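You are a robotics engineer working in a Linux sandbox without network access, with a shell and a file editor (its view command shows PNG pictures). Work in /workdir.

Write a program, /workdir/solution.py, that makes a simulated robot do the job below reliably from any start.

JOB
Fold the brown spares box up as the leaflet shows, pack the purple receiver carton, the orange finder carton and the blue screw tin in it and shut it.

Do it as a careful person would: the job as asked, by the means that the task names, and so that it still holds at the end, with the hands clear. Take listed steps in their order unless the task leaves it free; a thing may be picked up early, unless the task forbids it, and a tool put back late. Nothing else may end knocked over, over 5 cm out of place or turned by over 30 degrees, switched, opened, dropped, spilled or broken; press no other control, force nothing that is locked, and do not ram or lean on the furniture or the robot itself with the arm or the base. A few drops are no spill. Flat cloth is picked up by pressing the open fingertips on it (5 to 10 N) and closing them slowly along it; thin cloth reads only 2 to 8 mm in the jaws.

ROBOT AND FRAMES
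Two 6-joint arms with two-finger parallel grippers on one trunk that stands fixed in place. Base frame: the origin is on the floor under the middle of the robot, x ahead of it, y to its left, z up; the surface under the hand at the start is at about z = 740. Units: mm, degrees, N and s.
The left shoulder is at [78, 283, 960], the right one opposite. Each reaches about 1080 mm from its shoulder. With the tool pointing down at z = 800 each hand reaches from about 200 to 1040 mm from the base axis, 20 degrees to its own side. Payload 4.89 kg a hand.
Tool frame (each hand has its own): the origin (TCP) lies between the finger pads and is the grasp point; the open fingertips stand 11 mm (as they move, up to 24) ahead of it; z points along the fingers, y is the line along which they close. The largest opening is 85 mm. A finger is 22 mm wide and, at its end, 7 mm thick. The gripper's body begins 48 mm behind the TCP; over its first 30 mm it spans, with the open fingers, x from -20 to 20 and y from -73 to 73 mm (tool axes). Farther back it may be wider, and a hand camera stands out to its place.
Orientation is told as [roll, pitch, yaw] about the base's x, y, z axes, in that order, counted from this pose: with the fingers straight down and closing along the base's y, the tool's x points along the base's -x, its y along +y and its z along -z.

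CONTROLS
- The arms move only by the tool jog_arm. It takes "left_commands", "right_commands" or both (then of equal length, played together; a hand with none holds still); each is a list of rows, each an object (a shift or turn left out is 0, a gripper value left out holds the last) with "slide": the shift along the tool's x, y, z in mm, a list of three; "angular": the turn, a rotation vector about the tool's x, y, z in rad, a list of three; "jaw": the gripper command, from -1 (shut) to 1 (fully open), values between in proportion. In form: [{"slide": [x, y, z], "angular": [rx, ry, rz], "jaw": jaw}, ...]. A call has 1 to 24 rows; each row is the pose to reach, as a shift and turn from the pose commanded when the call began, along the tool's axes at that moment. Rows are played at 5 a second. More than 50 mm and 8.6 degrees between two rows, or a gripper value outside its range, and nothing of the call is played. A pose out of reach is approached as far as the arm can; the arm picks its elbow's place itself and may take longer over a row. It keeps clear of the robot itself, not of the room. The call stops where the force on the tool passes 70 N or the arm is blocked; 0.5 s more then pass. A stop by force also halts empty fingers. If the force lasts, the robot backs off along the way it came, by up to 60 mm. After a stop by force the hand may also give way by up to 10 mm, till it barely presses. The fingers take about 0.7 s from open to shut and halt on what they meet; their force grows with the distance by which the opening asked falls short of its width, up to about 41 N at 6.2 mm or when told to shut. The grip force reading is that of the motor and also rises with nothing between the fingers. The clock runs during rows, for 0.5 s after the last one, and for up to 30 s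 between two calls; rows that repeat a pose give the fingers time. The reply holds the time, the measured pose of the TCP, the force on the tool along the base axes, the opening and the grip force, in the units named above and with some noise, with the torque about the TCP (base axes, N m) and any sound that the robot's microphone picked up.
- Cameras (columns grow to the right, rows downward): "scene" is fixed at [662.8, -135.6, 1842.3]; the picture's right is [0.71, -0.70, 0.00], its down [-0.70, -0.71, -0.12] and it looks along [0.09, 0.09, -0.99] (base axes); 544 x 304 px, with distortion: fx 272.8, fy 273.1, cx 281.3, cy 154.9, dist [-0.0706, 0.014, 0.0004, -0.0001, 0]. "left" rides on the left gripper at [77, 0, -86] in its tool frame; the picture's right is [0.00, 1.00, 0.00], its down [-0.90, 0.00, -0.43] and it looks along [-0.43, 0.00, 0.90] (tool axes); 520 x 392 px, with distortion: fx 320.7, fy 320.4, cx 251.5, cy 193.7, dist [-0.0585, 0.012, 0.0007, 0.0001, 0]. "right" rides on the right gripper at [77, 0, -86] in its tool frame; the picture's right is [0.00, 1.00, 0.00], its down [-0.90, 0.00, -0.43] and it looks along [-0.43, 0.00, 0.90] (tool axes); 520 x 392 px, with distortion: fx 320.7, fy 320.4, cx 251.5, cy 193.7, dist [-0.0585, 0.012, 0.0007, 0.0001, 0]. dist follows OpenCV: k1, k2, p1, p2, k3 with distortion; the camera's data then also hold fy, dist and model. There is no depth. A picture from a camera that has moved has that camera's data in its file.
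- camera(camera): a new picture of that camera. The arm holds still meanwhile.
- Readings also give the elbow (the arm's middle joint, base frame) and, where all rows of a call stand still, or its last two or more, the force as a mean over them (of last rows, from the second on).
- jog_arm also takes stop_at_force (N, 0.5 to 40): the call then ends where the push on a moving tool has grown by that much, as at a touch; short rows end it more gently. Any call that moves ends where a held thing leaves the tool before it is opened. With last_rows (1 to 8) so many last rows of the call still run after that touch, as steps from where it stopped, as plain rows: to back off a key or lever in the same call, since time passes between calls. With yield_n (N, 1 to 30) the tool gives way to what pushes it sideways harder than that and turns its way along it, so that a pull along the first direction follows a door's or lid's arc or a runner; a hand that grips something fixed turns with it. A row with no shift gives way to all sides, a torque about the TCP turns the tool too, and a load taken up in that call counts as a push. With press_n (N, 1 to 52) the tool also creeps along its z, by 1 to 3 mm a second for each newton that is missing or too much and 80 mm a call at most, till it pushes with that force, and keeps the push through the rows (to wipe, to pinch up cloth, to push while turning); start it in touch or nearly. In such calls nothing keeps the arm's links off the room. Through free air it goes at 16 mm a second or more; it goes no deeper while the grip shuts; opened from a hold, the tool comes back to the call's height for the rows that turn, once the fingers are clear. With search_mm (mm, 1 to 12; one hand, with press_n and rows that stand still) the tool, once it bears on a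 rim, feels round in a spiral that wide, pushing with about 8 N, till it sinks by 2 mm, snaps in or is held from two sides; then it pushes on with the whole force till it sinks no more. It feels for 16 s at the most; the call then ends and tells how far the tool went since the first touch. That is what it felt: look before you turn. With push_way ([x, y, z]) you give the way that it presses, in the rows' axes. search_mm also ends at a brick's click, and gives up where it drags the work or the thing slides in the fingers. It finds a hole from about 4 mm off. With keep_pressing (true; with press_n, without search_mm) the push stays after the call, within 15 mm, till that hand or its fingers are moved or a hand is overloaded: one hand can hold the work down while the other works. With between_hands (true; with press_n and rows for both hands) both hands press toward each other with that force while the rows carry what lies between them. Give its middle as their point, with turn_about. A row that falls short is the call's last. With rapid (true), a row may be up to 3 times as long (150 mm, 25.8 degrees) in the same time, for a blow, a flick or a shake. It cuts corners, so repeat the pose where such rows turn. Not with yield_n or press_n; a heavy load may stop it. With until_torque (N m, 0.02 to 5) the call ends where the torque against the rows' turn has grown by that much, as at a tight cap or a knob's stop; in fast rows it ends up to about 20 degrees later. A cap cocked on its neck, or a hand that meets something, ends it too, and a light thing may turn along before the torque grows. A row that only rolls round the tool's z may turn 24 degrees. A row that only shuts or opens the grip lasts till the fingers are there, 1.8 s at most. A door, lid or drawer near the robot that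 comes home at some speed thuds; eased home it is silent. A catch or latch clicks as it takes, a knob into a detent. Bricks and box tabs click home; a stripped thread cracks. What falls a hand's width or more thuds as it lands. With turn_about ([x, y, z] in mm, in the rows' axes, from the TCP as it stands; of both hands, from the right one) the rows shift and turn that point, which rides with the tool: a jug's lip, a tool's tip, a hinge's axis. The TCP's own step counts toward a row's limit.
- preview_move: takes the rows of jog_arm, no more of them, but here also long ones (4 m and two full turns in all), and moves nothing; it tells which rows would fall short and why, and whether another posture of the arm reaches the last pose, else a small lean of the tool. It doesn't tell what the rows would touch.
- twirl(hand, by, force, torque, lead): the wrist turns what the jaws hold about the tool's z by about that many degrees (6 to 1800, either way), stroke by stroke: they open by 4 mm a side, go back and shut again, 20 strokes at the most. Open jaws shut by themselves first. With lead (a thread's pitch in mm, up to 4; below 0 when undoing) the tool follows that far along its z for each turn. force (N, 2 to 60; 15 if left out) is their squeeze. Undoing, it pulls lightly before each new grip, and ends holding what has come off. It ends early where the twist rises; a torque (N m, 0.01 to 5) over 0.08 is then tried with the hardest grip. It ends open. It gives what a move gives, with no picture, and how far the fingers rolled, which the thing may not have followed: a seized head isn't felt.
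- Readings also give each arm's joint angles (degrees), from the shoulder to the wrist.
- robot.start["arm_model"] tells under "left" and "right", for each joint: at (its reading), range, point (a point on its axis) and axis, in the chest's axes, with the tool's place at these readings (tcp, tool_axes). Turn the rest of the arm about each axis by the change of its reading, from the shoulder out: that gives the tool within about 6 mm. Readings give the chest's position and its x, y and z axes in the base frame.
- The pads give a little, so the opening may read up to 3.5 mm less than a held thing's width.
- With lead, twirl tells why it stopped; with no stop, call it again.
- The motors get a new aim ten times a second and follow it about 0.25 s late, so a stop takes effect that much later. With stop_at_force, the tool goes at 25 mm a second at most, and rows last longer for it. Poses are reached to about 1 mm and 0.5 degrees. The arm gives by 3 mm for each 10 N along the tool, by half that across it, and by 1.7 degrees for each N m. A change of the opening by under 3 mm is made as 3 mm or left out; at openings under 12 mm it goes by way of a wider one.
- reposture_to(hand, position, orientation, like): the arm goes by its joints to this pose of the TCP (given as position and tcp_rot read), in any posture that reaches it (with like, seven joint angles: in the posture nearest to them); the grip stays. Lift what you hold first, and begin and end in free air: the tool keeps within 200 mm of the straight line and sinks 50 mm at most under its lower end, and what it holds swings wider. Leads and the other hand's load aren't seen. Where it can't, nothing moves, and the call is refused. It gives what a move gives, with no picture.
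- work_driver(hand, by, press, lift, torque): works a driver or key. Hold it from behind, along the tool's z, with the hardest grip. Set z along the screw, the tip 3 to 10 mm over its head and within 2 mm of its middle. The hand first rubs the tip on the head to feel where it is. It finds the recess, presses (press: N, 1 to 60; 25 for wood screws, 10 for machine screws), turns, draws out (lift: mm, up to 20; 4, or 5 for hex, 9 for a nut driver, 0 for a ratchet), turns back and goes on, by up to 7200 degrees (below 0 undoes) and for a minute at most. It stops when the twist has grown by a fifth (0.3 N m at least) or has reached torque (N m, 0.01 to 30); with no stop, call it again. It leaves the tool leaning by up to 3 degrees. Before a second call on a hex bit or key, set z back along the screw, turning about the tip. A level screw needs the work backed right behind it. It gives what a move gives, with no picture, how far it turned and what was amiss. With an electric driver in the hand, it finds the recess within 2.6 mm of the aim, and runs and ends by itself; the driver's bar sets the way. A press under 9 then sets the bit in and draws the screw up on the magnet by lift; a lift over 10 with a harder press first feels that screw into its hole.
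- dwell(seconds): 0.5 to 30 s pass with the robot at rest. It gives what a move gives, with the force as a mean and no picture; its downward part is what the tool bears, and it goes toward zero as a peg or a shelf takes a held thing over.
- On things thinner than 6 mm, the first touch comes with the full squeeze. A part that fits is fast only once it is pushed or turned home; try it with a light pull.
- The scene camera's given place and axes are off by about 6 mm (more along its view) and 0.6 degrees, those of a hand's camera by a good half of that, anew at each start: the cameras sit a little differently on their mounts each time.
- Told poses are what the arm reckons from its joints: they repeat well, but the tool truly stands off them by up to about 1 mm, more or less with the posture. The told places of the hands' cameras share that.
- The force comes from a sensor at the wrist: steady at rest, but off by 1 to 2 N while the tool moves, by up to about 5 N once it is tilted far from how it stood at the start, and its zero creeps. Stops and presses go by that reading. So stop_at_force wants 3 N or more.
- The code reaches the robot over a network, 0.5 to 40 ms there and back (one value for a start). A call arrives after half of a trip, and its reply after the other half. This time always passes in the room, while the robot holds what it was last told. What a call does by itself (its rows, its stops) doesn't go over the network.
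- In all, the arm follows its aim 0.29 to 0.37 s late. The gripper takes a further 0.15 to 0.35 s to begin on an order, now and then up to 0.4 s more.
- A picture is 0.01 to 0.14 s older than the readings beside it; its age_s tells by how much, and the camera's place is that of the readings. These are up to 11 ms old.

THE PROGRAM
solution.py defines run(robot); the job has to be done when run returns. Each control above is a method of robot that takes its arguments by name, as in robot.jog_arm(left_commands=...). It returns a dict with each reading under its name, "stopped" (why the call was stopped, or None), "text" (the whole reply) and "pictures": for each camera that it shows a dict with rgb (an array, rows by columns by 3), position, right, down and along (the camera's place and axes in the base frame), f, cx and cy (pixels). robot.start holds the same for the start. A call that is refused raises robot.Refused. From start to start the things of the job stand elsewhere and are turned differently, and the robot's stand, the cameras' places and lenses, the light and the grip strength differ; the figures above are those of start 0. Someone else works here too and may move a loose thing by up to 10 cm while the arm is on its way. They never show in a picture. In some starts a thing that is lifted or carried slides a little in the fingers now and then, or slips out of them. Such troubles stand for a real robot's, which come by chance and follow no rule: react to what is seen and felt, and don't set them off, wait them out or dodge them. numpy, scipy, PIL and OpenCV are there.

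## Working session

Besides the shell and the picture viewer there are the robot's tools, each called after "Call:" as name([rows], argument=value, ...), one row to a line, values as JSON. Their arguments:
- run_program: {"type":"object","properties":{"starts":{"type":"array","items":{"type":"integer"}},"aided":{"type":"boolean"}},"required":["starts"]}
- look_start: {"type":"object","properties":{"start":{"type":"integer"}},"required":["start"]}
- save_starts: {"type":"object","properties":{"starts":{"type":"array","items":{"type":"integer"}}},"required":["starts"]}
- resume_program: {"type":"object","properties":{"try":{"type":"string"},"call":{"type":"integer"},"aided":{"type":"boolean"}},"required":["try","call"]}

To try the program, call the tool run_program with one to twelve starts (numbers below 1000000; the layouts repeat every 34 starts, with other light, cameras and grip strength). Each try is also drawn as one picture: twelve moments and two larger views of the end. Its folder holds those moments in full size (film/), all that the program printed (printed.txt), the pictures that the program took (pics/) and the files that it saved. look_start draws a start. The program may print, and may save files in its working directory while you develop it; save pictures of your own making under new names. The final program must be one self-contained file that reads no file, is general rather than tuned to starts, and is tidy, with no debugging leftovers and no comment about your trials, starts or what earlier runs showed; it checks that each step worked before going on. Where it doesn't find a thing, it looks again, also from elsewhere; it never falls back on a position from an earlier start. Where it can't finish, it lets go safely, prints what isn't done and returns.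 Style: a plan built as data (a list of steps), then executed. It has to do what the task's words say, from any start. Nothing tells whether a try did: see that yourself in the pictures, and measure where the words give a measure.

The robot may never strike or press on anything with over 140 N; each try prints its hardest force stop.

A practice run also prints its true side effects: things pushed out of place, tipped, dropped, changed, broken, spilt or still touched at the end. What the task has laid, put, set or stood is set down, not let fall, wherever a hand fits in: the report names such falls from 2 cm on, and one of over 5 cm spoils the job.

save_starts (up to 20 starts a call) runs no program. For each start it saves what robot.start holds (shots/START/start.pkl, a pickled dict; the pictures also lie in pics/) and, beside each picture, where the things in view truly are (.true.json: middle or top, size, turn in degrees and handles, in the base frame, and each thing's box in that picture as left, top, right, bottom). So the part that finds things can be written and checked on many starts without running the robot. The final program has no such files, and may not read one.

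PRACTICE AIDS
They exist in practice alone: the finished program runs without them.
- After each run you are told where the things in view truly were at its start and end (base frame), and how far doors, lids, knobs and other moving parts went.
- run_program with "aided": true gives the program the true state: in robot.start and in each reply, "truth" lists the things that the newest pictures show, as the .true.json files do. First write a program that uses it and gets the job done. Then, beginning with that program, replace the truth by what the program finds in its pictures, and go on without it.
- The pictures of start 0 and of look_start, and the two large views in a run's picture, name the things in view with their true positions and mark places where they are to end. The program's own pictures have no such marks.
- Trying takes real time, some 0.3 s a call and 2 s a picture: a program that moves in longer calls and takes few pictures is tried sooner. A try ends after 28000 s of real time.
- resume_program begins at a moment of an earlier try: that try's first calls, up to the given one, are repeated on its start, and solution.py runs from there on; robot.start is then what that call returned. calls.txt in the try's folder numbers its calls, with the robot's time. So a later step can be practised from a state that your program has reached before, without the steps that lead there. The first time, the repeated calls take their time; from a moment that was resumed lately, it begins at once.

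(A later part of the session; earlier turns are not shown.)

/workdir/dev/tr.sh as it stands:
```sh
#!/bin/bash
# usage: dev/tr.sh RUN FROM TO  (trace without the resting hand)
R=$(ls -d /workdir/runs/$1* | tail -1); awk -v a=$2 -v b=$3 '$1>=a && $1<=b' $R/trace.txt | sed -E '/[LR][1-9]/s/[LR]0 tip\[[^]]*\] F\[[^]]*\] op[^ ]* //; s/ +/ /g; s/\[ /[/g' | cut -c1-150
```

```bash
cd /workdir && cat src/70_plan.py src/40_bench.py
```

```text
# ---------------------------------------------------------------- the plan

ATTEMPTS = 4
PURPLE = Item('purple receiver carton', (62, 42, 18), hue=65)
ORANGE = Item('orange finder carton', (50, 36, 19), hue=-26, least=0.07)
TIN = Item('blue screw tin', (48, 48, 18), hue=116, round_=True)


def make_plan():
    """The stages in their order; the steps within a stage may be taken in any order."""
    inner_wall = InnerWall()
    return [
        [side_wall(1), side_wall(-1)],
        [Ear(1, -1), Ear(1, 1), Ear(-1, 1), Ear(-1, -1)],
        [FrontWall()],
        [inner_wall],
        [Tabs(rests_on=inner_wall)],
        [lid_wing(1), lid_wing(-1), lid_flap()],
        [RaiseLid()],
        [BackWall()],
        [Pack(PURPLE, -35, -12, yaw=0)],
        [Pack(ORANGE, 39, -12, yaw=0)],
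        [Pack(TIN, 0, 42, yaw=90)],
        [Shut()],
    ]


def slide_box(bench, hand, grip, way):
    """Draws the box along a way: by a wall if the grip is a shut one, else with the open fingertips pressed on it."""
    arms, path, pinched = bench.arms, [grip.placed(frame) for frame in way], grip.opening == 0
    start = path[0].opened(36) if pinched else path[0]
    bench.let_go()
    bench.travel(hand, start.at_height(TABLE + HOVER), path)
    if pinched:
        if arms.touch(hand, start, 6):
            raise Trouble('the fingers come down on the wall')
        arms.glide(hand, *path[:1] * 4)
    else:
        arms.touch(hand, start.shifted(UP * -6))
        arms.press(hand, 15)
    for pose, frame in zip(path[1:], way[1:]):
        if pinched:
            arms.glide(hand, pose, step=14)
        else:
            arms.press(hand, 15, [pose.at_height(arms.aim[hand].tip[2])], step=12)
        bench.state.update(x=frame.origin[0], y=frame.origin[1], yaw=frame.yaw)
    if pinched:
        arms.glide(hand, *[path[-1].opened(30)] * 4)
    arms.lift_off(hand, HOVER - grip.tip[2])


def move_box(bench, eyes, steps):
    """Slides the box to where the arms can do as many of the coming steps as possible; a flat one just far enough."""
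    walls = [s for s in SIGNS if bench.state[NAMED_SIDE[s] + ' side'] > 75]
    grips = [Pose(vec(s * SIDE_X, 0, 22), leaning(facing * EY)) for s in walls for facing in SIGNS]
    if not walls:
        grips = [Pose(vec(0, y, CARD), leaning(level(x)), 60) for y in (60, 0, 130) for x in (0, 90, 180, 270)]
    state, demands = dict(bench.state), []
    for step in steps if walls else steps[:1]:
        demands.append(step.demand(bench, state))
        state.update(step.outcome)
    choice = next(filter(None, (bench.better_place(demands, grips, *search) for search in SEARCHES)), None)
    if not choice:
        raise Trouble('there is no place on the table where the arms can go on with the box')
    try:
        slide_box(bench, *choice)
    except Trouble as trouble:
        print(f'move the box: {trouble}')
        bench.free_hands()
    eyes.look(choice[0])


def choose(bench, eyes, stage, later):
    """The step of this stage that the arms can do best, with its option; the box is moved if there is none."""
    for _ in range(ATTEMPTS):
        demands = {step: step.demand(bench, bench.state) for step in stage}
        options = {step: bench.cast(demand) for step, demand in demands.items()}
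        possible = [step for step in stage if options[step]]
        if possible:
            step = max(possible, key=lambda step: options[step][0])
            return step, demands[step], options[step]
        move_box(bench, eyes, stage + later)
    raise Trouble('the arms cannot get at the box')


def attempt(bench, eyes, step, demand, option):
    """Does a step once, and tells whether it worked."""
    _, hand, variant, key = option
    try:
        if key is None:
            bench.let_go()
        elif (bench.holder, bench.hold_key) != (OTHER[hand], key):
            planned = dict(bench.state)
            bench.hold(OTHER[hand], key, demand.holds[key].placed(bench.box), demand.force)
            eyes.look(hand, step.target)
            if apart(bench.state, planned) > 12:
                bench.let_go()
                return False
        step.perform(bench, eyes, hand, variant)
    except Trouble as trouble:
        print(f'{step.label}: {trouble}')
        bench.free_hands()
    return step.check(bench, eyes, hand)


def execute(bench, eyes, plan):
    """Works through the plan and strikes out each step once it is seen to be done."""
    failures = collections.Counter()
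    while plan:
        step, demand, option = choose(bench, eyes, plan[0], sum(plan[1:], []))
        if attempt(bench, eyes, step, demand, option):
            print(f'done: {step.label}')
            plan[0].remove(step)
            if not plan[0]:
                plan.pop(0)
        else:
            failures[step] += 1
            if failures[step] == ATTEMPTS:
                raise Trouble(f'cannot {step.label}')
            if step.rests_on and not step.rests_on.worked(bench.state):
                plan.insert(0, [step.rests_on])


def run(robot):
    bench, plan = Bench(robot), make_plan()
    eyes = Eyes(bench, [PURPLE, ORANGE, TIN])
    try:
        eyes.survey()
        execute(bench, eyes, plan)
        print('The box is folded, packed and shut.')
    except (Trouble, robot.Refused) as trouble:
        print(f'Stopped: {trouble}. Not done: ' + '; '.join(step.label for stage in plan for step in stage))
    with contextlib.suppress(Trouble, robot.Refused):
        bench.free_hands()


# ---------------------------------------------------------------- sharing the bench between two arms

ARM_GAP, ELBOW_ROOM, THING_GAP, CARD_GAP, HOVER = 25.0, 90.0, 8.0, 5.0, 80.0
STIFFNESS, HOLD_FORCE = 2.5, 50.0
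# Searches for a better place, coarse then fine: the strides in x, y and yaw, how many of them, and the gap to keep.
SEARCHES = ((vec(30, 30, 15), (10, 10, 8), 12), (vec(15, 15, 7.5), (14, 14, 22), 7))


def thinned(poses, count=6):
    """A few of the poses, among them the first two and the last."""
    return poses[:1] + [poses[k] for k in sorted({round(k) for k in np.linspace(1, len(poses) - 1, count)})]


def gap_between(centres, radii, tree):
    """The gap between a set of balls and a set of points."""
    return float((tree.query(centres)[0] - radii).min())


def hand_gap(pose, tree):
    """The gap between a hand, its pads left out, and a set of points."""
    balls = hand_balls(round(pose.opening))[12:]
    return gap_between(balls[:, :3] @ pose.axes.T + pose.tcp, balls[:, 3], tree)


def holding_pose(spot, lean, direction, facing):
    """A shut fingertip with its corner on the spot, leaning in that direction."""
    towards = level(direction)
    return Pose(spot + FINGER_HALF_WIDTH * (UP * sind(lean) - towards * cosd(lean)),
                leaning(facing * towards, towards, lean))


def holds_on(spots, *states):
    """The poses, in the box frame, in which a shut hand presses on one of the spots and clears the card."""
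    card = cKDTree(np.vstack([box_points(state) for state in states]))
    holds = {key: holding_pose(*key) for key in itertools.product(spots, (15, 30, 42), range(0, 360, 30), (-1, 1))}
    return {key: pose for key, pose in holds.items() if hand_gap(pose, card) > CARD_GAP}


class Demand:
    """What a step asks of the arms, in the box frame.

    ways: the working hand's poses, for each hand and variant; holds: where the other hand may press meanwhile;
    force: how hard; duets: for each variant, pairs of poses that the two hands take at the same time later on."""

    def __init__(self, ways, holds=None, force=HOLD_FORCE, duets=None):
        self.ways = {key: thinned(way) for key, way in ways.items()}
        self.holds, self.force, self.duets = holds, force, duets or {}


def for_both(ways):
    return {(hand, variant): way for hand in HANDS for variant, way in ways.items()}


class Bench:
    """What is known of the table, and the ways of the arms over it."""

    def __init__(self, robot):
        self.arms = Arms(robot)
        self.state = dict.fromkeys([*PANELS, 'x', 'y', 'yaw'], 0.0)
        self.items, self.contents, self.fixtures, self.table = {}, [], {}, None
        self.holder, self.hold_key = None, None

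    @property
    def box(self):
        return place_of(self.state)

    def things(self, but=None):
        """Points on everything that stands on the table apart from the box."""
        loose = [place_of(state)(item.points) for item, state in self.items.items() if item is not but]
        return cKDTree(np.vstack([*self.fixtures.values(), *loose]))

    def card(self, above=-math.inf):
        """Points on the box and on what has been packed in it."""
        points = np.vstack([box_points(self.state), *self.contents])
        return cKDTree(self.box(points[points[:, 2] > above]))

    def inside_table(self, points):
        """How far these points lie within the table's edge."""
        return -(points[..., :2] @ self.table[:, :2].T + self.table[:, 2]).max(-1)

    # ways through free air

    def route(self, hand, goal):
        """A clear way from where the hand is to the goal, or None."""
        arms, start = self.arms, self.arms.aim[hand]
        other, things, card = arms.posture(OTHER[hand]), self.things(), self.card()

        def gaps(pose):
            posture = arms.posture(hand, pose)
            centres, radii = posture.centres, posture.radii
            if arms.laden[hand]:
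                centres, radii = np.vstack([centres, LOAD_BALLS @ pose.axes.T + pose.tip]), np.r_[radii, [12] * 6]
            return vec(posture.reserve, posture.gap_to(other.centres, other.radii), gap_between(centres, radii, things),
                       gap_between(centres, radii, card), (centres[:, 2] - radii).min() - TABLE)

        wanted = np.minimum(vec(6, ARM_GAP, 15, 12, 12), np.minimum(gaps(start), gaps(goal)) - 3)
        ways = [[]]
        for height in TABLE + vec(0, 110, 170, 240, 320, 400):
            above = [pose.at_height(max(height, start.tip[2], goal.tip[2])) for pose in (start, goal)]
            back = [pose.shifted(-pose.axes[:, 2] * max(0, height - pose.tip[2])) for pose in (start, goal)]
            ways += [above[:1], above[1:], above, back, [above[0], back[1]], [back[0], above[1]]]
            ways += [[ends[0], rest.at_height(above[0].tip[2]), ends[1]]
                     for rest in self.rests(hand)[:2] for ends in (above, back)]
        for way in ways:
            poses = [start]
            for pose in way + [goal]:
                leg = arms.swing(hand, poses[-1], pose)
                if any((gaps(step) < wanted).any() for step in leg):
                    break
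                poses += leg
            else:
                return poses[1:]
        return None

    def rests(self, hand):
        s = HANDS[hand]
        return [Pose(vec(x, s * y, TABLE + z), leaning(level(180 - s * 30)), self.arms.aim[hand].opening)
                for x, y, z in ((520, 300, 200), (420, 200, 200), (450, 480, 200), (330, 330, 330), (450, 480, 380))]

    def park(self, hand, clear_of=()):
        """Takes a hand back to its own side, well clear of these postures of the other arm; tells if it could."""
        things, card = self.things(), self.card()
        for rest in self.rests(hand):
            posture = self.arms.posture(hand, rest)
            if min(gap_between(posture.centres, posture.radii, tree) for tree in (things, card)) > 30 and \
                    all(posture.gap_to(other.centres, other.radii) > ELBOW_ROOM for other in clear_of):
                way = self.route(hand, rest)
                if way:
                    self.arms.glide(hand, *way)
                    return True
        return False

    def travel(self, hand, goal, then=(), park=True):
        """Brings a hand to the goal. An idle arm first makes room for that, and for the poses that follow."""
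        other = OTHER[hand]
        postures = [self.arms.posture(hand, pose) for pose in (goal, *then)]
        idle, busy = self.arms.posture(other), self.holder == other or not park
        crowded = not busy and min(p.gap_to(idle.centres, idle.radii) for p in postures) < ELBOW_ROOM
        way = None if crowded else self.route(hand, goal)
        if not way and not busy and not self.park(other, postures):
            self.park(hand)
            self.park(other, postures)
        way = way or self.route(hand, goal)
        if not way:
            raise Trouble(f'the {hand} hand finds no clear way')
        self.arms.glide(hand, *way)

    # which hand does what

    def room_for(self, hand, poses, things, margin=0):
        """The arm's postures along these poses, or None if one is out of reach or too near a thing."""
        postures = []
        for pose in poses:
            posture = self.arms.posture(hand, pose)
            if not posture.possible(margin) or (postures and abs(posture.spin - postures[-1].spin) > 120) or \
                    gap_between(posture.centres, posture.radii, things) < THING_GAP + margin:
                return None
            postures.append(posture)
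        return postures

    def options(self, demand, box, things, margin=0):
        """Yields (merit, hand, variant, hold) for each way to meet a demand with the box at this place."""

        @functools.lru_cache(maxsize=None)
        def holding(hand, key):
            poses = [demand.holds[key].placed(box)]
            found = self.inside_table(poses[0].tip) > 20 and self.room_for(hand, poses, things, margin)
            return found[0] if found else None

        def in_duet(hand, pair):
            both = [self.room_for(h, [pose.placed(box)], things, margin) for h, pose in zip((hand, OTHER[hand]), pair)]
            return all(both) and both[0][0].gap_to(both[1][0].centres, both[1][0].radii) > ARM_GAP / 2 + margin

        for (hand, variant), way in demand.ways.items():
            way = [pose.placed(box) for pose in way]
            postures = self.room_for(hand, way[::-1], things, margin)
            if not postures or any(pose.tip[2] < TABLE + CARD and self.inside_table(pose.tip) < margin - 15 for pose in way):
                continue
            if not all(in_duet(hand, pair) for pair in demand.duets.get(variant, ())):
                continue
            merit = min(60, *(p.reserve for p in postures)) / 3 - variant[0] \
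                - abs(postures[-1].spin - self.arms.posture(hand).spin) / 30
            if demand.holds is None:
                yield merit, hand, variant, None
                continue
            centres, radii = np.vstack([p.centres for p in postures]), np.hstack([p.radii for p in postures])
            for key in demand.holds:
                posture = holding(OTHER[hand], key)
                gap = posture.gap_to(centres, radii) if posture else 0
                if gap > ARM_GAP + margin:
                    kept = 30 * ((self.holder, self.hold_key) == (OTHER[hand], key))
                    yield merit + min(gap, 70) / 2 + min(posture.reserve, 60) / 6 - key[1] / 5 + kept, hand, variant, key

    def cast(self, demand):
        """The best of the options where the box now stands, or None."""
        return max(self.options(demand, self.box, self.things()), key=lambda option: option[0], default=None)

    # holding the box down

    def hold(self, hand, key, pose, force):
        """Presses the box to the table and keeps it there."""
        arms = self.arms
        self.let_go()
        self.travel(hand, pose.at_height(TABLE + HOVER + 10), [pose])
        if not arms.touch(hand, pose.shifted(UP * -6)) or arms.aim[hand].tip[2] > pose.tip[2] + 12:
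            raise Trouble('the holding hand does not meet the box where it should')
        self.holder, self.hold_key = hand, key
        arms.press(hand, force)
        sideways = np.clip(arms.force(hand) * (1, 1, 0) / 4, -4, 4)
        arms.press(hand, force, [arms.aim[hand].shifted(sideways)] * 3, keep=True)

    def let_go(self):
        """Lifts the holding hand off the box, once the other one is out of its way."""
        arms, hand = self.arms, self.holder
        if hand:
            way = in_steps(arms.aim[hand], [arms.aim[hand].at_height(TABLE + HOVER + 10)], 30)
            postures, other = [arms.posture(hand, pose) for pose in way], arms.posture(OTHER[hand])
            if min(posture.gap_to(other.centres, other.radii) for posture in postures) < ARM_GAP:
                self.park(OTHER[hand], postures)
            self.holder = self.hold_key = None
            arms.lift_off(hand, 30)
            arms.glide(hand, way[-1])

    def free_hands(self):
        """Sets down whatever is held, opens a little and lifts both hands off the work."""
        arms = self.arms
        for hand in sorted(HANDS, key=lambda hand: hand == self.holder):
            if hand == self.holder:
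                self.let_go()
                continue
            arms.resume_from_readings(hand)
            if arms.laden[hand] and arms.grips(hand):
                arms.touch(hand, arms.aim[hand].at_height(TABLE + 2))
            arms.laden[hand] = False
            here = arms.measured(hand)
            if hand_gap(here, self.card()) < 40 or here.tip[2] < TABLE + HOVER:
                here = here.opened(min(WIDEST, here.opening + 14))
                arms.play(hand, in_steps(arms.aim[hand], [here] * 4))
                arms.play(hand, in_steps(arms.aim[hand], [here.shifted(-here.axes[:, 2] * 70)], 15))

    # where the box should stand

    def slides(self, stride, span, gap):
        """Yields the ways, as lists of frames, on which the box can slide to a free place; short ones first."""
        card, tray = box_points(self.state), box_points({}, ['floor', 'back'])[::15]
        footprint, things = cKDTree(card[:, :2]), self.things().data
        things = things[things[:, 2] < TABLE + 50]

        def frame(move):
            return place_of({key: self.state[key] + by for key, by in zip(('x', 'y', 'yaw'), move * stride)})

        @functools.lru_cache(maxsize=None)
        def room(*move):
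            box = frame(move)
            return min(footprint.query(box.local(things)[:, :2], distance_upper_bound=25)[0].min(),
                       self.inside_table(box(tray)).min() + 10, self.inside_table(box(card[::20])).min() + 110)

        costs = {by: norm(vec(*by) * (1, 1, 1.2)) for by in itertools.product((-1, 0, 1), repeat=3)}
        queue, seen = [(0, (0, 0, 0), [])], set()
        while queue:
            length, move, way = heapq.heappop(queue)
            if move in seen or max(abs(vec(*move)) - span) > 0:
                continue
            if way and min(room(*point) for point in np.linspace(way[-1], move, 4)[1:]) < min(gap, room(*way[-1]) + 1):
                continue
            seen.add(move)
            way = way + [move]
            if len(way) > 1 and room(*move) > 1.5 * gap:
                yield [frame(point) for point in way]
            for by, cost in costs.items():
                heapq.heappush(queue, (length + cost, tuple(a + b for a, b in zip(move, by)), way))

    def better_place(self, demands, grips, stride, span, gap):
        """A hand, a grip and a way to the place at which the longest run of these demands can be met."""
        things, best, longest = self.things(), None, 0
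        for way in self.slides(stride, span, gap):
            def met(demand):
                return next(self.options(demand, way[-1], things, margin=gap * 2 / 3), None)

            if not all(met(demand) for demand in demands[longest::-1]):
                continue
            for hand, grip in itertools.product(HANDS, grips):
                if self.room_for(hand, [grip.placed(frame) for frame in way], things):
                    best = hand, grip, way
                    longest += len(list(itertools.takewhile(met, demands[longest:])))
                    break
            if longest == len(demands):
                break
        return best
```

```bash
cd /workdir && cat src/30_vision.py src/45_eyes.py
```

```text
# ---------------------------------------------------------------- seeing

CARD_HUE = -56.0
# How far a camera may be off its told place: a turn and a shift on its mount, and a tilt of the arm that bears it.
MOUNT_SPREAD = {'scene': vec(0.6, 0.6, 0.6, 5, 5, 8, 0.001, 0.001),
                **dict.fromkeys(HANDS, vec(0.4, 0.4, 0.4, 3, 3, 7, 0.25, 0.25))}
TCP_IN_CAMERA = vec(0, 32, 110)


def sample(image, pixels):
    """The image at these pixels, interpolated; zero outside it."""
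    flat = np.float32(pixels).reshape(-1, pixels.shape[-2], 2)
    values = cv2.remap(np.float32(image), flat, None, cv2.INTER_LINEAR, borderValue=0)
    return values.reshape(pixels.shape[:-1] + image.shape[2:])


def on_grid(centre, count, cell, z):
    """A square of points, count cells to each side of the centre; rows run along y."""
    x, y = np.meshgrid(*(middle + cell * np.arange(-count, count + 1) for middle in centre[:2]))
    return np.dstack([x, y, np.full_like(x, z)])


class Picture:
    """A picture in tones of the table's white, with its camera and the parts that the arms leave open."""

    def __init__(self, camera, data, mount_error, postures):
        self.camera, self.lens = camera, data['dist']
        self.focal, self.middle = vec(data['f'], data['fy']), vec(data['cx'], data['cy'])
        self.told = Frame(np.column_stack([data['right'], data['down'], data['along']]), data['position'])
        self.correct(mount_error)
        rgb = np.float32(data['rgb']) + 6
        weakest = rgb.min(2)
        tone = rgb / np.median(rgb[weakest >= np.percentile(weakest, 92)], 0)
        self.light = tone.min(2)
        self.chroma = cv2.GaussianBlur(tone[..., ::2] - tone[..., 1:2], (0, 0), 0.6)
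        self.strength = np.linalg.norm(self.chroma, axis=2)
        self.open = np.ones(weakest.shape, np.float32)
        for posture in postures:
            for centre, radius in zip(posture.centres, posture.radii):
                depth = self.frame.local(centre)[2]
                if depth > radius + 10:
                    u, v = np.int32(self.project(centre))
                    cv2.circle(self.open, (int(u), int(v)), int(self.focal[0] * (radius / depth + 0.015)), 0, -1)

    def correct(self, mount_error):
        on_mount, of_arm = Rotation.from_rotvec([mount_error[:3], (*mount_error[6:], 0)], degrees=True).as_matrix()
        pivot = self.told(TCP_IN_CAMERA)
        self.frame = Frame(of_arm, pivot - of_arm @ pivot).then(self.told).then(Frame(on_mount, mount_error[3:6]))

    def project(self, points):
        local = self.frame.local(points)
        x, y = np.moveaxis(np.clip(local[..., :2] / np.maximum(local[..., 2:], 1), -4, 4), -1, 0)
        k1, k2, p1, p2, k3 = self.lens
        r = np.minimum(x * x + y * y, 2.5)
        gain = 1 + r * (k1 + r * (k2 + r * k3))
        return np.stack([x * gain + 2 * p1 * x * y + p2 * (r + 2 * x * x),
                         y * gain + 2 * p2 * x * y + p1 * (r + 2 * y * y)], -1) * self.focal + self.middle

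    def colour(self, hue, least=0.0):
        """From 0 to 1, how clearly each pixel has this hue."""
        along, aside = self.chroma @ level(hue)[:2], self.chroma @ level(hue + 90)[:2]
        return np.float32(np.clip((along - 1.8 * abs(aside) - least) / (0.08 - least / 2), 0, 1))

    def bare(self, light=0.55):
        return np.float32((self.light > light) & (self.strength < 0.06))

    def dark(self):
        """The floor beyond the table's edge."""
        return np.float32((self.light < 0.36) & (self.strength < 0.045))

    def cover(self, parts):
        """The pixels that these convex sets of points cover."""
        mask = np.zeros(self.light.shape, np.float32)
        for pixels in parts:
            cv2.fillConvexPoly(mask, cv2.convexHull(np.int32(pixels.reshape(-1, 2) * 16)), 1, shift=4)
        return mask

    def search(self, evidence, marks, centre, span, cell, yaws):
        """Slides marks (x, y, height, weight) over the table; gives the score and place of their best match."""
        inner = round(span / cell)
        margin = math.ceil(np.hypot(marks[:, 0], marks[:, 1]).max() / cell) + 1
        heights = np.round(marks[:, 2] / cell) * cell
        layers = {z: sample((2 * evidence - 1) * self.open,
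                            self.project(on_grid(centre, inner + margin, cell, TABLE + z))) for z in set(heights)}
        best, size = (-math.inf, None), 2 * inner + 1
        for yaw in yaws:
            shifts = margin + np.int32(np.round(marks[:, :3] @ turn(UP, yaw).T / cell))
            total = sum(np.float32(weight) * layers[z][row:row + size, column:column + size]
                        for (column, row, _), z, weight in zip(shifts, heights, marks[:, 3]))
            _, score, _, (column, row) = cv2.minMaxLoc(total)
            if score > best[0]:
                best = score, {'x': centre[0] + (column - inner) * cell, 'y': centre[1] + (row - inner) * cell,
                               'yaw': float(yaw)}
        return best


def marks_of(inside, outside):
    """Marks for a search that scores 1 if all inside points show the colour and no outside point does."""
    return np.vstack([np.column_stack([points, np.full(len(points), sign / (2 * len(points)))])
                      for points, sign in ((np.array(inside), 1), (np.array(outside), -1))])


def box_marks(state):
    card = box_points(state)
    grid = on_grid((0, 65), 14, 20.0, 0).reshape(-1, 3)
    apart = (cdist(grid[:, :2], card[:, :2]) - 0.4 * card[:, 2]).min(1)
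    return marks_of(card[::len(card) // 130], grid[(apart > 8) & (apart < 32)])


Outline = collections.namedtuple('Outline', 'face piece points normals brighter expected')


class Body:
    """A thing made of flat plates. Its state holds x, y, yaw and the angles of its folds."""

    def __init__(self, outlines, thickness):
        self.faces, self.spans, following = {}, {}, []
        for name, outline in outlines.items():
            loop = along_outline(outline, 6)
            self.faces[name] = np.array([np.column_stack([loop, np.full(len(loop), z)]) for z in (0, thickness)])
            self.spans[name] = slice(len(following), len(following) + len(loop))
            following += list(len(following) + np.roll(np.arange(len(loop)), -1))
        self.following = np.array(following)

    def rims(self, picture, state):
        """The pixels of the plates' lower and upper rims."""
        frames = panel_frames(state)
        return picture.project(place_of(state)(np.hstack([frames[name](face) for name, face in self.faces.items()])))

    def cover(self, picture, state):
        rims = self.rims(picture, state)
        return picture.cover(rims[:, span] for span in self.spans.values())

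    def edges(self, picture, state):
        """The middles, normals and lengths of the rims' short pieces in the picture."""
        rims = self.rims(picture, state)
        along = (rims[:, self.following] - rims).mean(0)
        length = np.linalg.norm(along, axis=1) + 1e-9
        return (rims + rims[:, self.following]) / 2, along[:, ::-1] * (1, -1) / length[:, None], length

    def outline(self, picture, state, reach):
        """Finds the body's outline against table and floor, within some pixels of where the state puts it."""
        middles, normals, length = self.edges(picture, state)
        piece = np.tile(np.arange(len(length)), 2)
        normals = np.vstack([normals, -normals])
        face = (middles[:, piece] * normals).sum(2).argmax(0)
        points = middles[face, piece]
        beyond = points[:, None] + normals[:, None] * vec(2.5, 5)[:, None]
        free = sample((1 - self.cover(picture, state)) * picture.open, beyond).min(1) > 0.9
        face, piece, points, normals = (part[free & (length[piece] > 0.8)] for part in (face, piece, points, normals))
        if not len(points):
            return Outline(face, piece, points, normals, np.zeros(0), 0)
        offsets = np.arange(-reach, reach + 0.1, 0.5)

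        def profile(image, shift):
            return sample(image, points[:, None] + normals[:, None] * (offsets + shift)[:, None])

        brighter = np.round(profile(picture.bare() - picture.dark(), 3))
        coloured = np.max([profile(picture.strength, -depth) for depth in (1.5, 3.5, 6)], 0) > 0.07
        rise = (profile(picture.light, 0.8) - profile(picture.light, -0.8)) * brighter * coloured
        peak = (rise / (1 + 0.5 * abs(offsets) / reach)).argmax(1)
        weights = np.maximum(rise - 0.4 * rise.max(1, keepdims=True), 0) * (abs(offsets - offsets[peak, None]) < 1.6)
        found = (rise.max(1) > 0.06) & (weights.sum(1) > 0)
        points = points + normals * (weights @ offsets / (weights.sum(1) + 1e-9))[:, None]
        brighter = brighter[np.arange(len(peak)), peak]
        return Outline(*(part[found] for part in (face, piece, points, normals, brighter)), len(found))

    def fit(self, pictures, state, free=None, mounts=None, reaches=(10, 5, 3)):
        """Fits the place, the free folds and, if given, the cameras' mount errors to the outlines.

        Returns the new state and the least share of a picture's expected outline that was found to match."""
        spread = {'x': 15, 'y': 15, 'yaw': 5, **(free or {})}
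        cameras = sorted({picture.camera for picture in pictures}) if mounts else []

        def unpacked(values):
            for camera, error in zip(cameras, values[len(spread) + len(pictures):].reshape(-1, 8)):
                mounts[camera] = error * MOUNT_SPREAD[camera]
                for picture in pictures:
                    if picture.camera == camera:
                        picture.correct(mounts[camera])
            return {**state, **{key: state[key] + spread[key] * value for key, value in zip(spread, values)}}

        def misses(values):
            now = unpacked(values)
            return [((self.edges(picture, now)[0][seen.face, seen.piece] - seen.points) * seen.normals).sum(1)
                    + 0.3 * glare * seen.brighter for picture, seen, glare in zip(pictures, outlines, values[len(spread):])]

        def residuals(values):
            miss = np.hstack(misses(values)) / (0.25 * reach)
            return np.hstack([np.sign(miss) * np.sqrt(np.log1p(miss ** 2)), values])

        values = np.hstack([np.zeros(len(spread) + len(pictures))]
                           + [mounts[camera] / MOUNT_SPREAD[camera] for camera in cameras])
        for reach in reaches:
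            outlines = [self.outline(picture, unpacked(values), reach) for picture in pictures]
            values = least_squares(residuals, values, max_nfev=12, ftol=1e-4).x
        return unpacked(values), min(np.count_nonzero(abs(miss) < 1.5) / max(15, outline.expected)
                                     for miss, outline in zip(misses(values), outlines))

    def scan(self, picture, state, name, angles):
        """The angle of one fold that best explains the card's colour, its rims and the flutes in its cut edges."""
        evidence = (picture.colour(CARD_HUE) - picture.bare() - picture.dark()) * picture.open
        shade = cv2.GaussianBlur(np.log(picture.light), (0, 0), 0.8)
        slope = np.dstack([cv2.Sobel(shade, -1, 1, 0), cv2.Sobel(shade, -1, 0, 1)]) / 8
        flutes = np.minimum(np.sqrt(abs(cv2.cornerMinEigenVal(shade, 5))) / 0.05, 1)
        flutes *= cv2.blur(picture.colour(CARD_HUE), (5, 5)) > 0.3
        span = self.spans[name]

        def score(angle):
            trial = {**state, name: angle}
            middles, normals, length = self.edges(picture, trial)
            sharp = np.minimum(abs((sample(slope, middles[:, span]) * normals[span]).sum(2)).max(0) / 0.12, 1)
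            fluted, seen = (sample(image, middles[:, span].mean(0)) for image in (flutes, picture.open))
            rims = (sharp + 3 * fluted - 0.75) * seen @ length[span]
            return float((self.cover(picture, trial) * evidence).sum()) / 8 + rims

        return float(max(angles, key=score))


BOX = Body({name: panel[3] for name, panel in PANELS.items()}, CARD)


class Item:
    """A thing to pack: its size, its hue, and how far from its middle that hue shows from above."""

    def __init__(self, name, size, hue, least=0.0, round_=False):
        self.name, self.size, self.hue, self.least, self.round = name, vec(*size), hue, least, round_
        half = self.size[:2] / 2
        if round_:
            self.shape = np.array([half * level(a)[:2] for a in range(0, 360, 15)])
        else:
            self.shape = half * np.array([(1, -1), (1, 1), (-1, 1), (-1, -1)])
        self.body = Body({'floor': self.shape}, size[2])
        rim = along_outline(self.shape, 9)
        inside, outside = (np.column_stack([rim * (half + by) / half, np.full(len(rim), z)])
                           for by, z in ((-3, size[2] - 3), (14, 0)))
        self.marks = marks_of(inside, np.vstack([outside, [(0, 0, size[2])] * 4]) if round_ else outside)
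        self.yaws = [0] if round_ else range(0, 180, 10)
        self.points = panel_points(self.shape) + UP * (size[2] - CARD / 2)


# The leaflet is a wedge; its frame has the origin in the middle of its lower edge and y towards its back.
LEAFLET_SLOPE = vec(0, 150, 260)
LEAFLET_MARKS = marks_of(
    *([EX * x + LEAFLET_SLOPE * up for up, row in rows for x in row] for rows in (
        ((0.74, (-165, -140, -52, 51, 150)), (0.455, (-155, -47, 56, 138, 168)), (0.157, (-116, -86, 88, 118))),
        ((0.86, (-150, -50, 50, 150)), (0.6, (-150, -100, 0, 100)), (0.45, (-98, 5)),
         (0.16, (-180, -25, 25, 180)), (0.32, (-150, -100, 0))))))
LEAFLET_POINTS = np.array([vec(x, y, 8) + LEAFLET_SLOPE * k for x in np.linspace(-225, 225, 27)
                           for k in np.linspace(0, 1, 19) for y in np.linspace(-12, 200 - 190 * k, 5 if abs(x) > 220 else 2)])


# ---------------------------------------------------------------- looking

STANDS = ((330, 400, 380), (640, 150, 400), (620, 480, 380))
CLEAR_VIEW = turn(EY, 14)


def visible_share(eye, axes, points, centres, radii):
    """The share of the points that a hand camera sees past these balls."""
    rays = points - eye
    length = np.linalg.norm(rays, axis=1)
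    local = rays @ axes @ turn(EY, -25.5)
    in_frame = (abs(local[:, 0]) < 0.57 * local[:, 2]) & (abs(local[:, 1]) < 0.75 * local[:, 2])
    apart = np.linalg.norm(centres - eye, axis=1)
    along = rays / length[:, None] @ (centres - eye).T
    hidden = (apart > radii + 20) & (along > 0) & (along < length[:, None]) & (apart ** 2 - along ** 2 < (radii + 4) ** 2)
    return float(np.mean(in_frame & ~hidden.any(1)))


class Eyes:
    """Finds the things, and measures the box's place and folds."""

    def __init__(self, bench, items):
        self.bench, self.arms, self.items = bench, bench.arms, items
        self.mounts = {camera: np.zeros(8) for camera in MOUNT_SPREAD}

    def picture(self, camera):
        arms = self.arms
        if camera in HANDS:
            arms.play(camera, [arms.aim[camera]])
            if norm(arms.measured(camera).tcp - arms.aim[camera].tcp) > 1.5:
                arms.resume_from_readings(camera)
        data = arms.robot.camera(camera=camera)['pictures'][camera]
        return Picture(camera, data, self.mounts[camera], [arms.posture(hand, arms.measured(hand)) for hand in HANDS])

    def view(self, hand, target, eye, point_sets, facings=range(0, 360, 30)):
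        """A picture from the hand's camera, from the place near the eye that shows the points best."""
        bench, arms = self.bench, self.arms
        other, things, card = arms.posture(OTHER[hand]), bench.things(), bench.card()
        spin = arms.posture(hand).spin
        shifts = [vec(0, 0, 0)] + [level(a) * r for r in (50, 120) for a in range(0, 360, 60)]
        choices = []
        for shift, rise, facing in itertools.product(shifts, (0, 70), facings):
            at = eye + shift + UP * rise
            axes = tool_axes(target - at, level(facing)) @ CLEAR_VIEW
            pose = Pose(at + axes @ (UP * tip_ahead(0) - CAMERA_AT), axes)
            posture = arms.posture(hand, pose)
            centres, radii = posture.centres, posture.radii
            if posture.possible(5) and (bench.holder is None or posture.gap_to(other.centres, other.radii) > ARM_GAP) \
                    and min(gap_between(centres, radii, things), gap_between(centres, radii, card)) > 25:
                if bench.holder:
                    centres, radii = np.vstack([centres, other.centres]), np.hstack([radii, other.radii])
                seen = np.mean([visible_share(at, axes, points, centres, radii) for points in point_sets])
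                choices.append((100 * seen - norm(shift) / 5 - rise / 12 - abs(posture.spin - spin) / 10, pose))
        for _, pose in sorted(choices, key=lambda choice: -choice[0])[:12]:
            if bench.holder is None or bench.route(hand, pose):
                bench.travel(hand, pose, [pose.shifted((target - pose.tip) * 0.6)])
                return self.picture(hand)
        raise Trouble(f'the {hand} hand finds no place to look from')

    def overviews(self):
        """Pictures of the whole table, with the arms in one place after another."""
        bench, arms = self.bench, self.arms
        bench.let_go()
        for x, y, z in STANDS:
            for hand, s in sorted(HANDS.items(), key=lambda pair: -pair[1] * arms.aim[pair[0]].tip[1]):
                stand = Pose(vec(x, s * y, TABLE + z), leaning(level(180 - s * 20)))
                if bench.fixtures:
                    bench.travel(hand, stand)
                else:
                    arms.glide(hand, arms.aim[hand].opened(0).at_height(max(stand.tip[2], arms.aim[hand].tip[2])))
                    arms.glide(hand, *arms.swing(hand, arms.aim[hand], stand))
            for camera in MOUNT_SPREAD:
                yield self.picture(camera)

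    # the box

    def find_box(self, picture, guesses=({},)):
        """Searches the whole table for the box, in each of the guessed shapes."""
        found = []
        for guess in guesses:
            state = {**self.bench.state, **guess}
            score, place = picture.search(picture.colour(CARD_HUE), box_marks(state), (700, 0), 550, 10, range(0, 360, 4))
            found.append((score, {**state, **place}))
        score, state = max(found, key=lambda result: result[0])
        if score > 0.55:
            self.bench.state.update(BOX.fit([picture], state, reaches=(8, 4))[0])
        return score > 0.55

    def measure(self, picture, scans, guesses=({},)):
        """Updates the box's place, and the folds named in scans, from a picture; tells whether the model fits it."""
        results = []
        for guess in guesses:
            known = {**self.bench.state, **guess}
            _, place = picture.search(picture.colour(CARD_HUE), box_marks(known), (known['x'], known['y']), 140, 5,
                                      known['yaw'] + np.arange(-39, 40, 3))
            free = {name: 10 if name in scans else 1.5 for name in PANELS if name in scans or known[name]}
            starts = [BOX.fit([picture], state, reaches=(12,))[0] for state in (known, {**known, **place})]
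            for state in starts[:1 if apart(*starts) < 3 else 2]:
                for name, (low, high) in scans.items():
                    state[name] = BOX.scan(picture, state, name, np.arange(low, high + 1, 2.0))
                results.append(BOX.fit([picture], state, free, reaches=(6, 3)))
        state, match = max(results, key=lambda result: result[1])
        if match > 0.55:
            self.bench.state.update(state)
        return match > 0.55

    def view_box(self, hand, target, eye, names=()):
        box, state = self.bench.box, self.bench.state
        point_sets = [box(box_points(state)[::25])] + [box(box_points(state, [name])[::3]) for name in list(names)[:1]]
        return self.view(hand, box(target), box(eye), point_sets)

    def look(self, hand, target=None, eye=None, scans=None, guesses=({},)):
        """Measures the box with a hand's camera; if that fails, from higher up, and then after finding it anew."""
        scans, target = scans or {}, vec(0, 30, 0) if target is None else target
        eye = target + UP * 320 if eye is None else eye
        for attempt in range(3):
            if attempt == 2 and not any(self.find_box(picture, guesses) for picture in self.overviews()):
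                break
            if self.measure(self.view_box(hand, target, eye + UP * 70 * min(attempt, 1), scans), scans, guesses):
                return
        raise Trouble('the box is not where and as it should be')

    # the other things

    def unexplained(self, picture):
        """The part of a picture that neither the box nor the leaflet covers."""
        leaflet = [picture.project(points) for name, points in self.bench.fixtures.items() if name == 'leaflet']
        return (1 - BOX.cover(picture, self.bench.state)) * (1 - picture.cover(leaflet))

    def find_leaflet(self, picture):
        evidence = picture.colour(CARD_HUE, 0.04) * (1 - BOX.cover(picture, self.bench.state))
        score, place = picture.search(evidence, LEAFLET_MARKS, (750, 0), 750, 8, range(0, 360, 4))
        if score > 0.5:
            _, place = picture.search(cv2.GaussianBlur(evidence, (0, 0), 2.5), LEAFLET_MARKS, (place['x'], place['y']),
                                      30, 3, place['yaw'] + np.arange(-8, 9))
            self.bench.fixtures['leaflet'] = place_of(place)(LEAFLET_POINTS)
        return score > 0.5

    def find_item(self, item, picture, near=None, span=130):
        """The item's place if the picture shows it, near the given point or anywhere on the table."""
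        evidence = picture.colour(item.hue, item.least)
        if near is None:
            top = picture.cover([picture.project(self.table_points())])
            leaflet = picture.cover([picture.project(self.bench.fixtures['leaflet'])])
            score, place = picture.search(evidence * top * (1 - leaflet), item.marks, (650, 0), 600, 4, item.yaws)
        else:
            score, place = picture.search(evidence, item.marks, near, span, 2, item.yaws)
        return place if score > 0.6 else None

    def table_points(self):
        grid = on_grid((650, 0), 30, 20.0, TABLE).reshape(-1, 3)
        return grid[self.bench.inside_table(grid) > -20]

    def chart(self, picture):
        """Outlines the table and notes whatever else lies on it; tells whether the picture shows enough of it."""
        bench = self.bench
        grid = on_grid(bench.box.origin, 170, 4.0, TABLE)
        pixels, rest = picture.project(grid), self.unexplained(picture) * picture.open
        bare = cv2.morphologyEx(np.uint8(sample(picture.bare(0.62) * rest, pixels) > 0.6), cv2.MORPH_OPEN, np.ones((4, 4)))
        blank = cv2.dilate(np.uint8(sample(BOX.cover(picture, bench.state), pixels) > 0.5), np.ones((7, 7)))
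        labels = cv2.connectedComponents(bare | blank, connectivity=4)[1]
        top = (labels == labels[170, 170]) & (bare > 0)
        if top.sum() < 3000:
            return False
        bench.table = ConvexHull(grid[top][:, :2]).equations
        other = sample((1 - picture.bare()) * cv2.erode(rest, np.ones((5, 5))), pixels) > 0.8
        spots = grid[other & (bench.inside_table(grid) > 20)][::2]
        bench.fixtures['clutter'] = np.vstack([spots + UP * z for z in (5, 30, 55)])
        return True

    def calibrate(self, overview):
        """Finds how far the cameras are off, from views of the flat blank: high and low, and both ways round."""
        bench, pictures, match = self.bench, [overview], 0
        for height, y, hands in ((400, 60, HANDS), (200, 110, reversed(HANDS))):
            for hand, facing in itertools.product(hands, (0, 180)):
                target, card = bench.box(vec(0, y, 0)), bench.box(box_points({})[::25])
                near, facings = card[cdist(card, [target])[:, 0] < height], bench.box.yaw + facing + vec(0, -30, 30)
                with contextlib.suppress(Trouble):
                    pictures.append(self.view(hand, target, target + UP * height, [near], facings))
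                    if len(pictures) == 2:
                        self.measure(pictures[-1], {})
            state, match = BOX.fit(pictures, bench.state, mounts=self.mounts, reaches=(14, 9, 5, 3))
            bench.state.update(state)
        return match > 0.6

    def survey(self):
        """Finds the blank, the leaflet, the table and the things to pack, and calibrates the cameras."""
        bench = self.bench
        for _ in range(3):
            overview = next((picture for picture in self.overviews()
                             if self.find_box(picture) and self.find_leaflet(picture)), None)
            if overview is None:
                raise Trouble('the flat box and its leaflet are not to be seen')
            if self.calibrate(overview) and self.find_leaflet(overview) and self.chart(overview):
                break
        else:
            raise Trouble('the cameras do not agree on where the box lies')
        self.find_items(self.items, [overview])
        clutter, places = bench.fixtures['clutter'], [(state['x'], state['y']) for state in bench.items.values()]
        bench.fixtures['clutter'] = clutter[cdist(clutter[:, :2], places).min(1) > 60]

    def find_items(self, items, pictures=()):
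        missing = list(items)
        for picture in itertools.chain(pictures, self.overviews()):
            for item in list(missing):
                place = self.find_item(item, picture)
                if place:
                    self.bench.items[item] = place
                    missing.remove(item)
            if not missing:
                return
        raise Trouble(f'the {missing[0].name} is not to be seen')
```

```bash
cd /workdir && cat src/*.py > /tmp/all.py && awk 'length>120{print FILENAME": "FNR": "length}' src/*.py; python -m pyflakes /tmp/all.py 2>&1 | head; cat dev/aid.py; cat dev/lg.sh; dev/tr.sh 066_start117 190 206
```

```text
src/30_vision.py: 188: 124
src/30_vision.py: 252: 126
src/40_bench.py: 179: 125
src/40_bench.py: 194: 121
src/45_eyes.py: 17: 122
src/45_eyes.py: 84: 122
src/45_eyes.py: 161: 123
src/60_steps.py: 171: 121
src/60_steps.py: 211: 122
src/60_steps.py: 448: 122
src/60_steps.py: 527: 123
python3.13: No module named pyflakes


# ---- development only
import base64, pickle, time, zlib
np.set_printoptions(precision=1, suppress=True, linewidth=200)
SHORT = {'front wall': 'front', 'wall top': 'top', 'inner wall': 'inner', 'back wall': 'back', 'lid flap': 'flap',
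         'right lid wing': 'right wing', 'left lid wing': 'left wing', '': 'box'}
OVERRIDE, RESUME, STOP_AFTER, CALL0, TRACE_ANGLES = False, None, None, 0, True
def brief(n): return ''.join(w[0] for w in n.split()) if ' ' in n else n
class Spy:
    def __init__(s, robot):
        s._r = robot; s.shown = {}; s.bench = None; s.truth = {}; s.t = 0; s.start = robot.start; s.calls = CALL0; s.note(robot.start); s.dumps = []
    def note(s, r):
        s.t = r.get('time', s.t)
        for t in r.get('truth', []):
            n = t['name'].replace('brown spares box', '').strip()
            s.truth[SHORT.get(n, n)] = dict(t, time=s.t)
        odd = [l for l in r.get('text', '').split('\n') if l and not l.startswith(('time', 'left_', 'right_', 'chest', 'left joints', 'right joints'))]
        odd = [l[:110] for l in odd if "stops so far" not in l and 'as the measured' not in l and 'pics/' not in l and 'as much as was asked' not in l and not l.startswith('stopped: the push on the tool grew')]
        if odd and 'time' in r and r is not s.start: s.log('   ! [%d]' % s.calls, odd[:3])
    def log(s, *a):
        with open('log.txt', 'a') as f: _print(*a, file=f)
    def __getattr__(s, name):
        f = getattr(s._r, name)
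        if not callable(f) or isinstance(f, type): return f
        def call(**kw):
            r = f(**kw); s.calls += 1; s.note(r); s.last = r; s.trace(name, kw, r); return r
        return call
    def trace(s, name, kw, r):
        if 'left_position' not in r or s.bench is None: return
        b = s.bench; box = b.box; old = b.arms.reply; b.arms.reply = r; parts = []
        for h in HANDS:
            if h + '_commands' in kw or name == 'dwell' or h == b.holder:
                parts.append('%s%s tip%s F%s op%.1f/%.0f' % (h[0].upper(), len(kw.get(h + '_commands', ())), box.local(b.arms.measured(h).tip), b.arms.force(h) @ box.axes, r[h + '_opening'], r[h + '_grasp_force']))
        b.arms.reply = old
        with open('trace.txt', 'a') as f: _print(s.calls, '%.0fs' % s.t, *parts, *(k[:5] + '=%s' % v for k, v in kw.items() if 'commands' not in k and k != 'push_way'), 'STOP' if r.get('stopped') else '', s.angles() if 'truth' in r and TRACE_ANGLES else '', file=f)
    def state(s):
        if 'box' not in s.truth: return None
        b = s.truth['box']
        return {'x': b['centre'][0], 'y': b['centre'][1], 'yaw': b['yaw'], **{n: t['now'] for n, t in s.truth.items() if 'now' in t and n in PANELS}}
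    def angles(s):
        now = {n: round(a) for n, a in (s.state() or {}).items() if n in PANELS}; old = s.shown; s.shown = now
        return ' '.join(brief(n) + '=%.0f' % a for n, a in sorted(now.items()) if abs(a - old.get(n, 0)) > 0.6)
    def all_angles(s):
        return ' '.join(brief(n) + '=%.0f' % a for n, a in sorted((s.state() or {}).items()) if n in PANELS and abs(a) > 0.6)

_picture, _measure, _choose, _attempt, _move_box, _calibrate, _find_item, _print = Eyes.picture, Eyes.measure, choose, attempt, move_box, Eyes.calibrate, Eyes.find_item, print
SPY = None
def print(*a):
    if not str(a[0]).startswith('done'): SPY.log(*a)
def picture(self, camera):
    p = _picture(self, camera); s = self.arms.robot
    data = dict(s.last['pictures'][camera]); data['rgb'] = cv2.imencode('.png', np.uint8(data['rgb'])[..., ::-1])[1]
    p.dump = dict(n=len(s.dumps), call=s.calls, camera=camera, data=data, mount=self.mounts[camera].copy(), truth=s.state(),
                  poses={h: (q.tip, q.axes, q.opening) for h in HANDS for q in [self.arms.measured(h)]}, shoulder=self.arms.shoulder,
                  things={n: t for n, t in s.truth.items() if n not in PANELS}, state=dict(self.bench.state), uses=[])
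    s.dumps.append(p.dump); return p
def errors(state, true, names):
    d = place_of(true).local(place_of(state).origin)
    return 'd=(%.1f %.1f %.1f)' % (d[0], d[1], wrap(state['yaw'] - true['yaw'])) + ''.join(' %s %.0f/%.0f' % (brief(n), state[n], true[n]) for n in PANELS if n in true and (n in names or abs(state[n] - true[n]) > 6))
def measure(self, p, scans, guesses=({},)):
    s = self.arms.robot; before = dict(self.bench.state); t = time.process_time(); ok = _measure(self, p, scans, guesses); true = s.state(); st = self.bench.state
    p.dump['uses'].append(('measure', before, scans, ok, dict(st), guesses))
    if true:
        bad = not ok or apart(st, true) > 6 or any(abs(st[n] - true[n]) > 12 for n in scans if n in true)
        s.log('  see#%d %s' % (p.dump['n'], p.camera[0]), 'ok' if ok else 'NO', errors(st, true, scans), '%.1fs' % (time.process_time() - t), 'BAD' if bad else '')
        if OVERRIDE and bad and len(self.bench.fixtures) > 1:
            st.update({k: v for k, v in true.items() if k in scans or k not in PANELS}); return True
    return ok
def calibrate(self, overview):
    ok = _calibrate(self, overview); s = self.arms.robot
    s.log('calibrated', ok, *(c[0] + str(np.round(m * (10, 10, 10, 1, 1, 1, 10, 10)).astype(int)) for c, m in self.mounts.items()), '%.0fs' % time.process_time(), errors(self.bench.state, s.state(), ()) if s.state() else ''); return ok
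def find_item(self, item, p, near=None, span=130):
    place = _find_item(self, item, p, near, span); s = self.arms.robot; t = s.truth.get(item.name)
    p.dump['uses'].append(('item', item.name, near, span, place))
    s.log('  item#%d' % p.dump['n'], item.name[:6], place and '%.0f %.0f %.0f' % (place['x'], place['y'], place['yaw']), t and 'true %s %.0f tilt %s' % (np.array(t['centre']), t['yaw'], t.get('tilt')))
    return place
def choose(bench, eyes, stage, later):
    s = bench.arms.robot
    saved = dict(state=bench.state, items={i.name: v for i, v in bench.items.items()}, fixtures={k: np.float16(v) for k, v in bench.fixtures.items()}, table=bench.table,
                 holder=bench.holder, hold_key=bench.hold_key, mounts=eyes.mounts, labels=[x.label for x in stage + later], call=s.calls, contents=bench.contents,
                 aim={h: (q.tip, q.axes, q.opening) for h, q in bench.arms.aim.items()})
    pickle.dump(saved, open('state_%d.pkl' % s.calls, 'wb'))
    if STOP_AFTER and not any(STOP_AFTER in x.label for x in stage + later): raise Trouble('enough')
    return _choose(bench, eyes, stage, later)
def attempt(bench, eyes, step, demand, option):
    s = bench.arms.robot; s.log('[%d %.0fs] %s' % (s.calls, s.t, step.label), option[1:])
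    ok = _attempt(bench, eyes, step, demand, option); s.log('  ->', ok, ' '.join(brief(n) + '=%.0f' % (s.state() or {}).get(n, 0) for n in {**step.outcome, **step.scans})); return ok
def move_box(bench, eyes, steps):
    s = bench.arms.robot; o = dict(bench.state); s.log('[%d %.0fs] move' % (s.calls, s.t)); _move_box(bench, eyes, steps)
    s.log('  moved', *('%.0f' % (bench.state[k] - o[k]) for k in ('x', 'y', 'yaw')))
Eyes.picture, Eyes.measure, Eyes.calibrate, Eyes.find_item = picture, measure, calibrate, find_item
_init = Bench.__init__
def init(self, robot): _init(self, robot); robot.bench = self
Bench.__init__ = init
_run, _survey, _make_plan = run, Eyes.survey, make_plan
def run(robot):
    global SPY, make_plan, CALL0
    if RESUME:
        saved = min((pickle.loads(zlib.decompress(base64.b64decode(r))) for r in RESUME), key=lambda v: sum(norm(Pose(*q).tcp - robot.start[h + '_position']) for h, q in v['aim'].items())); CALL0 = saved['call']
        make_plan = lambda: [st for st in ([x for x in stage if x.label in saved['labels']] for stage in _make_plan()) if st]
        def survey(self):
            b = self.bench; b.state.update(saved['state']); b.table, b.holder, b.hold_key = saved['table'], saved['holder'], saved['hold_key']
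            b.fixtures = {k: np.float64(v) for k, v in saved['fixtures'].items()}; self.mounts = {c: np.r_[m, 0, 0][:8] for c, m in saved['mounts'].items()}
            b.items = {i: saved['items'][i.name] for i in self.items if i.name in saved['items']}
            b.contents = saved.get('contents', [])
            b.arms.aim = {h: Pose(*q) for h, q in saved['aim'].items()}
        Eyes.survey = survey
    SPY = Spy(robot)
    try: _run(SPY)
    except Exception:
        import traceback; print(traceback.format_exc()[-1500:])
    finally:
        pickle.dump(SPY.dumps, open('dumps.pkl', 'wb')); print('end: %d calls %.0fs cpu %.0fs' % (SPY.calls, SPY.t, time.process_time()), SPY.all_angles())
#!/bin/bash
# usage: dev/lg.sh RUN...  (one line a step)
for R in "$@"; do for D in /workdir/runs/$R*; do echo "== $(basename $D)"; python - "$D/log.txt" <<'PY'
import sys,re
out=[];cur=''
for l in open(sys.argv[1]):
    l=l.rstrip()
    if l.startswith('['):
        m=re.match(r'\[(\d+) (\d+)s\] (.*?)( \(\'(\w).*)?$',l); cur='%s:%s%s'%(m[1],''.join(w[0] for w in m[3].split() if w!='the'),(m[5] or '').upper()); out.append(cur)
    elif l.startswith('  ->'): out[-1]+=('' if 'True' in l else ' FAILED')+'('+','.join(re.findall(r'=(-?\d+)',l))+')'
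    elif 'see#' in l:
        if 'BAD' in l: out.append('\n'+l.strip()[:120]+'\n')
    elif 'item#' in l:
        if 'None' in l: out.append('\n'+l.strip()[:90]+'\n')
    elif l.startswith('  moved'): out[-1]+='('+l[8:]+')'
    elif l.startswith('   !'):
        if 'held thing left' in l: out[-1]+='~'
        elif 'click' not in l: out.append('\n'+l.strip()[:150]+'\n')
    elif l.startswith('calib'): out.append(l[:16]+l[l.index(' d='):])
    else: out.append('\n'+l[:260]+'\n')
print(re.sub(r'\n\s*\n','\n',' '.join(out)).strip())
PY
done; done
190 475s L4 tip[0.2 -194.9 1.1] F[2. 1.5 3.9] op0.0/22 
191 477s L4 tip[-0.8 -187.7 1.2] F[1.1 -2.8 3.6] op0.0/22 
192 478s L2 tip[-0.7 -186.9 1. ] F[0.6 -6.5 3.2] op0.0/18 
193 479s L2 tip[-0.8 -186.9 1.1] F[1.1 -13. 3. ] op0.0/18 
194 482s L11 tip[-0.8 -169.4 38.8] F[2.8 -14.7 11.7] op0.0/18 inner=42 top=10
195 483s L4 tip[-0.4 -196.5 31.5] F[0.5 0.1 -0.9] op0.0/22 front=1 inner=17 top=0
196 488s L24 tip[-0.9 -65.1 54.8] F[7.6 -5.9 28.7] op0.0/18 front=92 inner=30 lfe=113 ls=86 rfe=103 top=59
197 499s L0 tip[-1.1 -64.8 53.4] F[6.9 -5.3 27.5] op0.0/18 R0 tip[2.8 28.8 10.2] F[1.8 3.2 49.1] op0.0/18 secon=10 front=91 inner=18 lfe=106 rfe=104 r
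198 501s L7 tip[0.1 -123.8 119.2] F[0.6 0.5 -0.8] op0.0/22 front=52 lfe=85 ls=87 rfe=85 rs=87 top=40
199 503s L5 tip[-11.1 -2.9 194.8] F[0.2 -0.6 -0.6] op0.0/22 
200 504s L1 tip[-11.5 -3. 194.6] F[0.2 -0.5 -0.8] op0.0/22 
202 510s L21 tip[-0.3 -123.8 95.6] F[0.8 -1.6 1. ] op80.0/0 
203 513s L8 tip[-0.5 -54.5 68.9] F[-0.2 -4.1 1.1] op74.1/1 front=85 lfe=89 ls=86 rfe=89 rs=86
204 514s L3 tip[-0. -59.7 66.7] F[1.2 -2.5 -0.3] op60.5/1 
205 516s L4 tip[-0.2 -67.8 62.5] F[0.9 -4.3 1.2] op56.6/28 front=75 inner=25 lfe=88 rfe=88 top=38
206 517s L4 tip[-0.5 -65.2 61.8] F[1.3 -2.4 0.5] op71.0/1 front=70 inner=18 lfe=87 rfe=87 top=37
```

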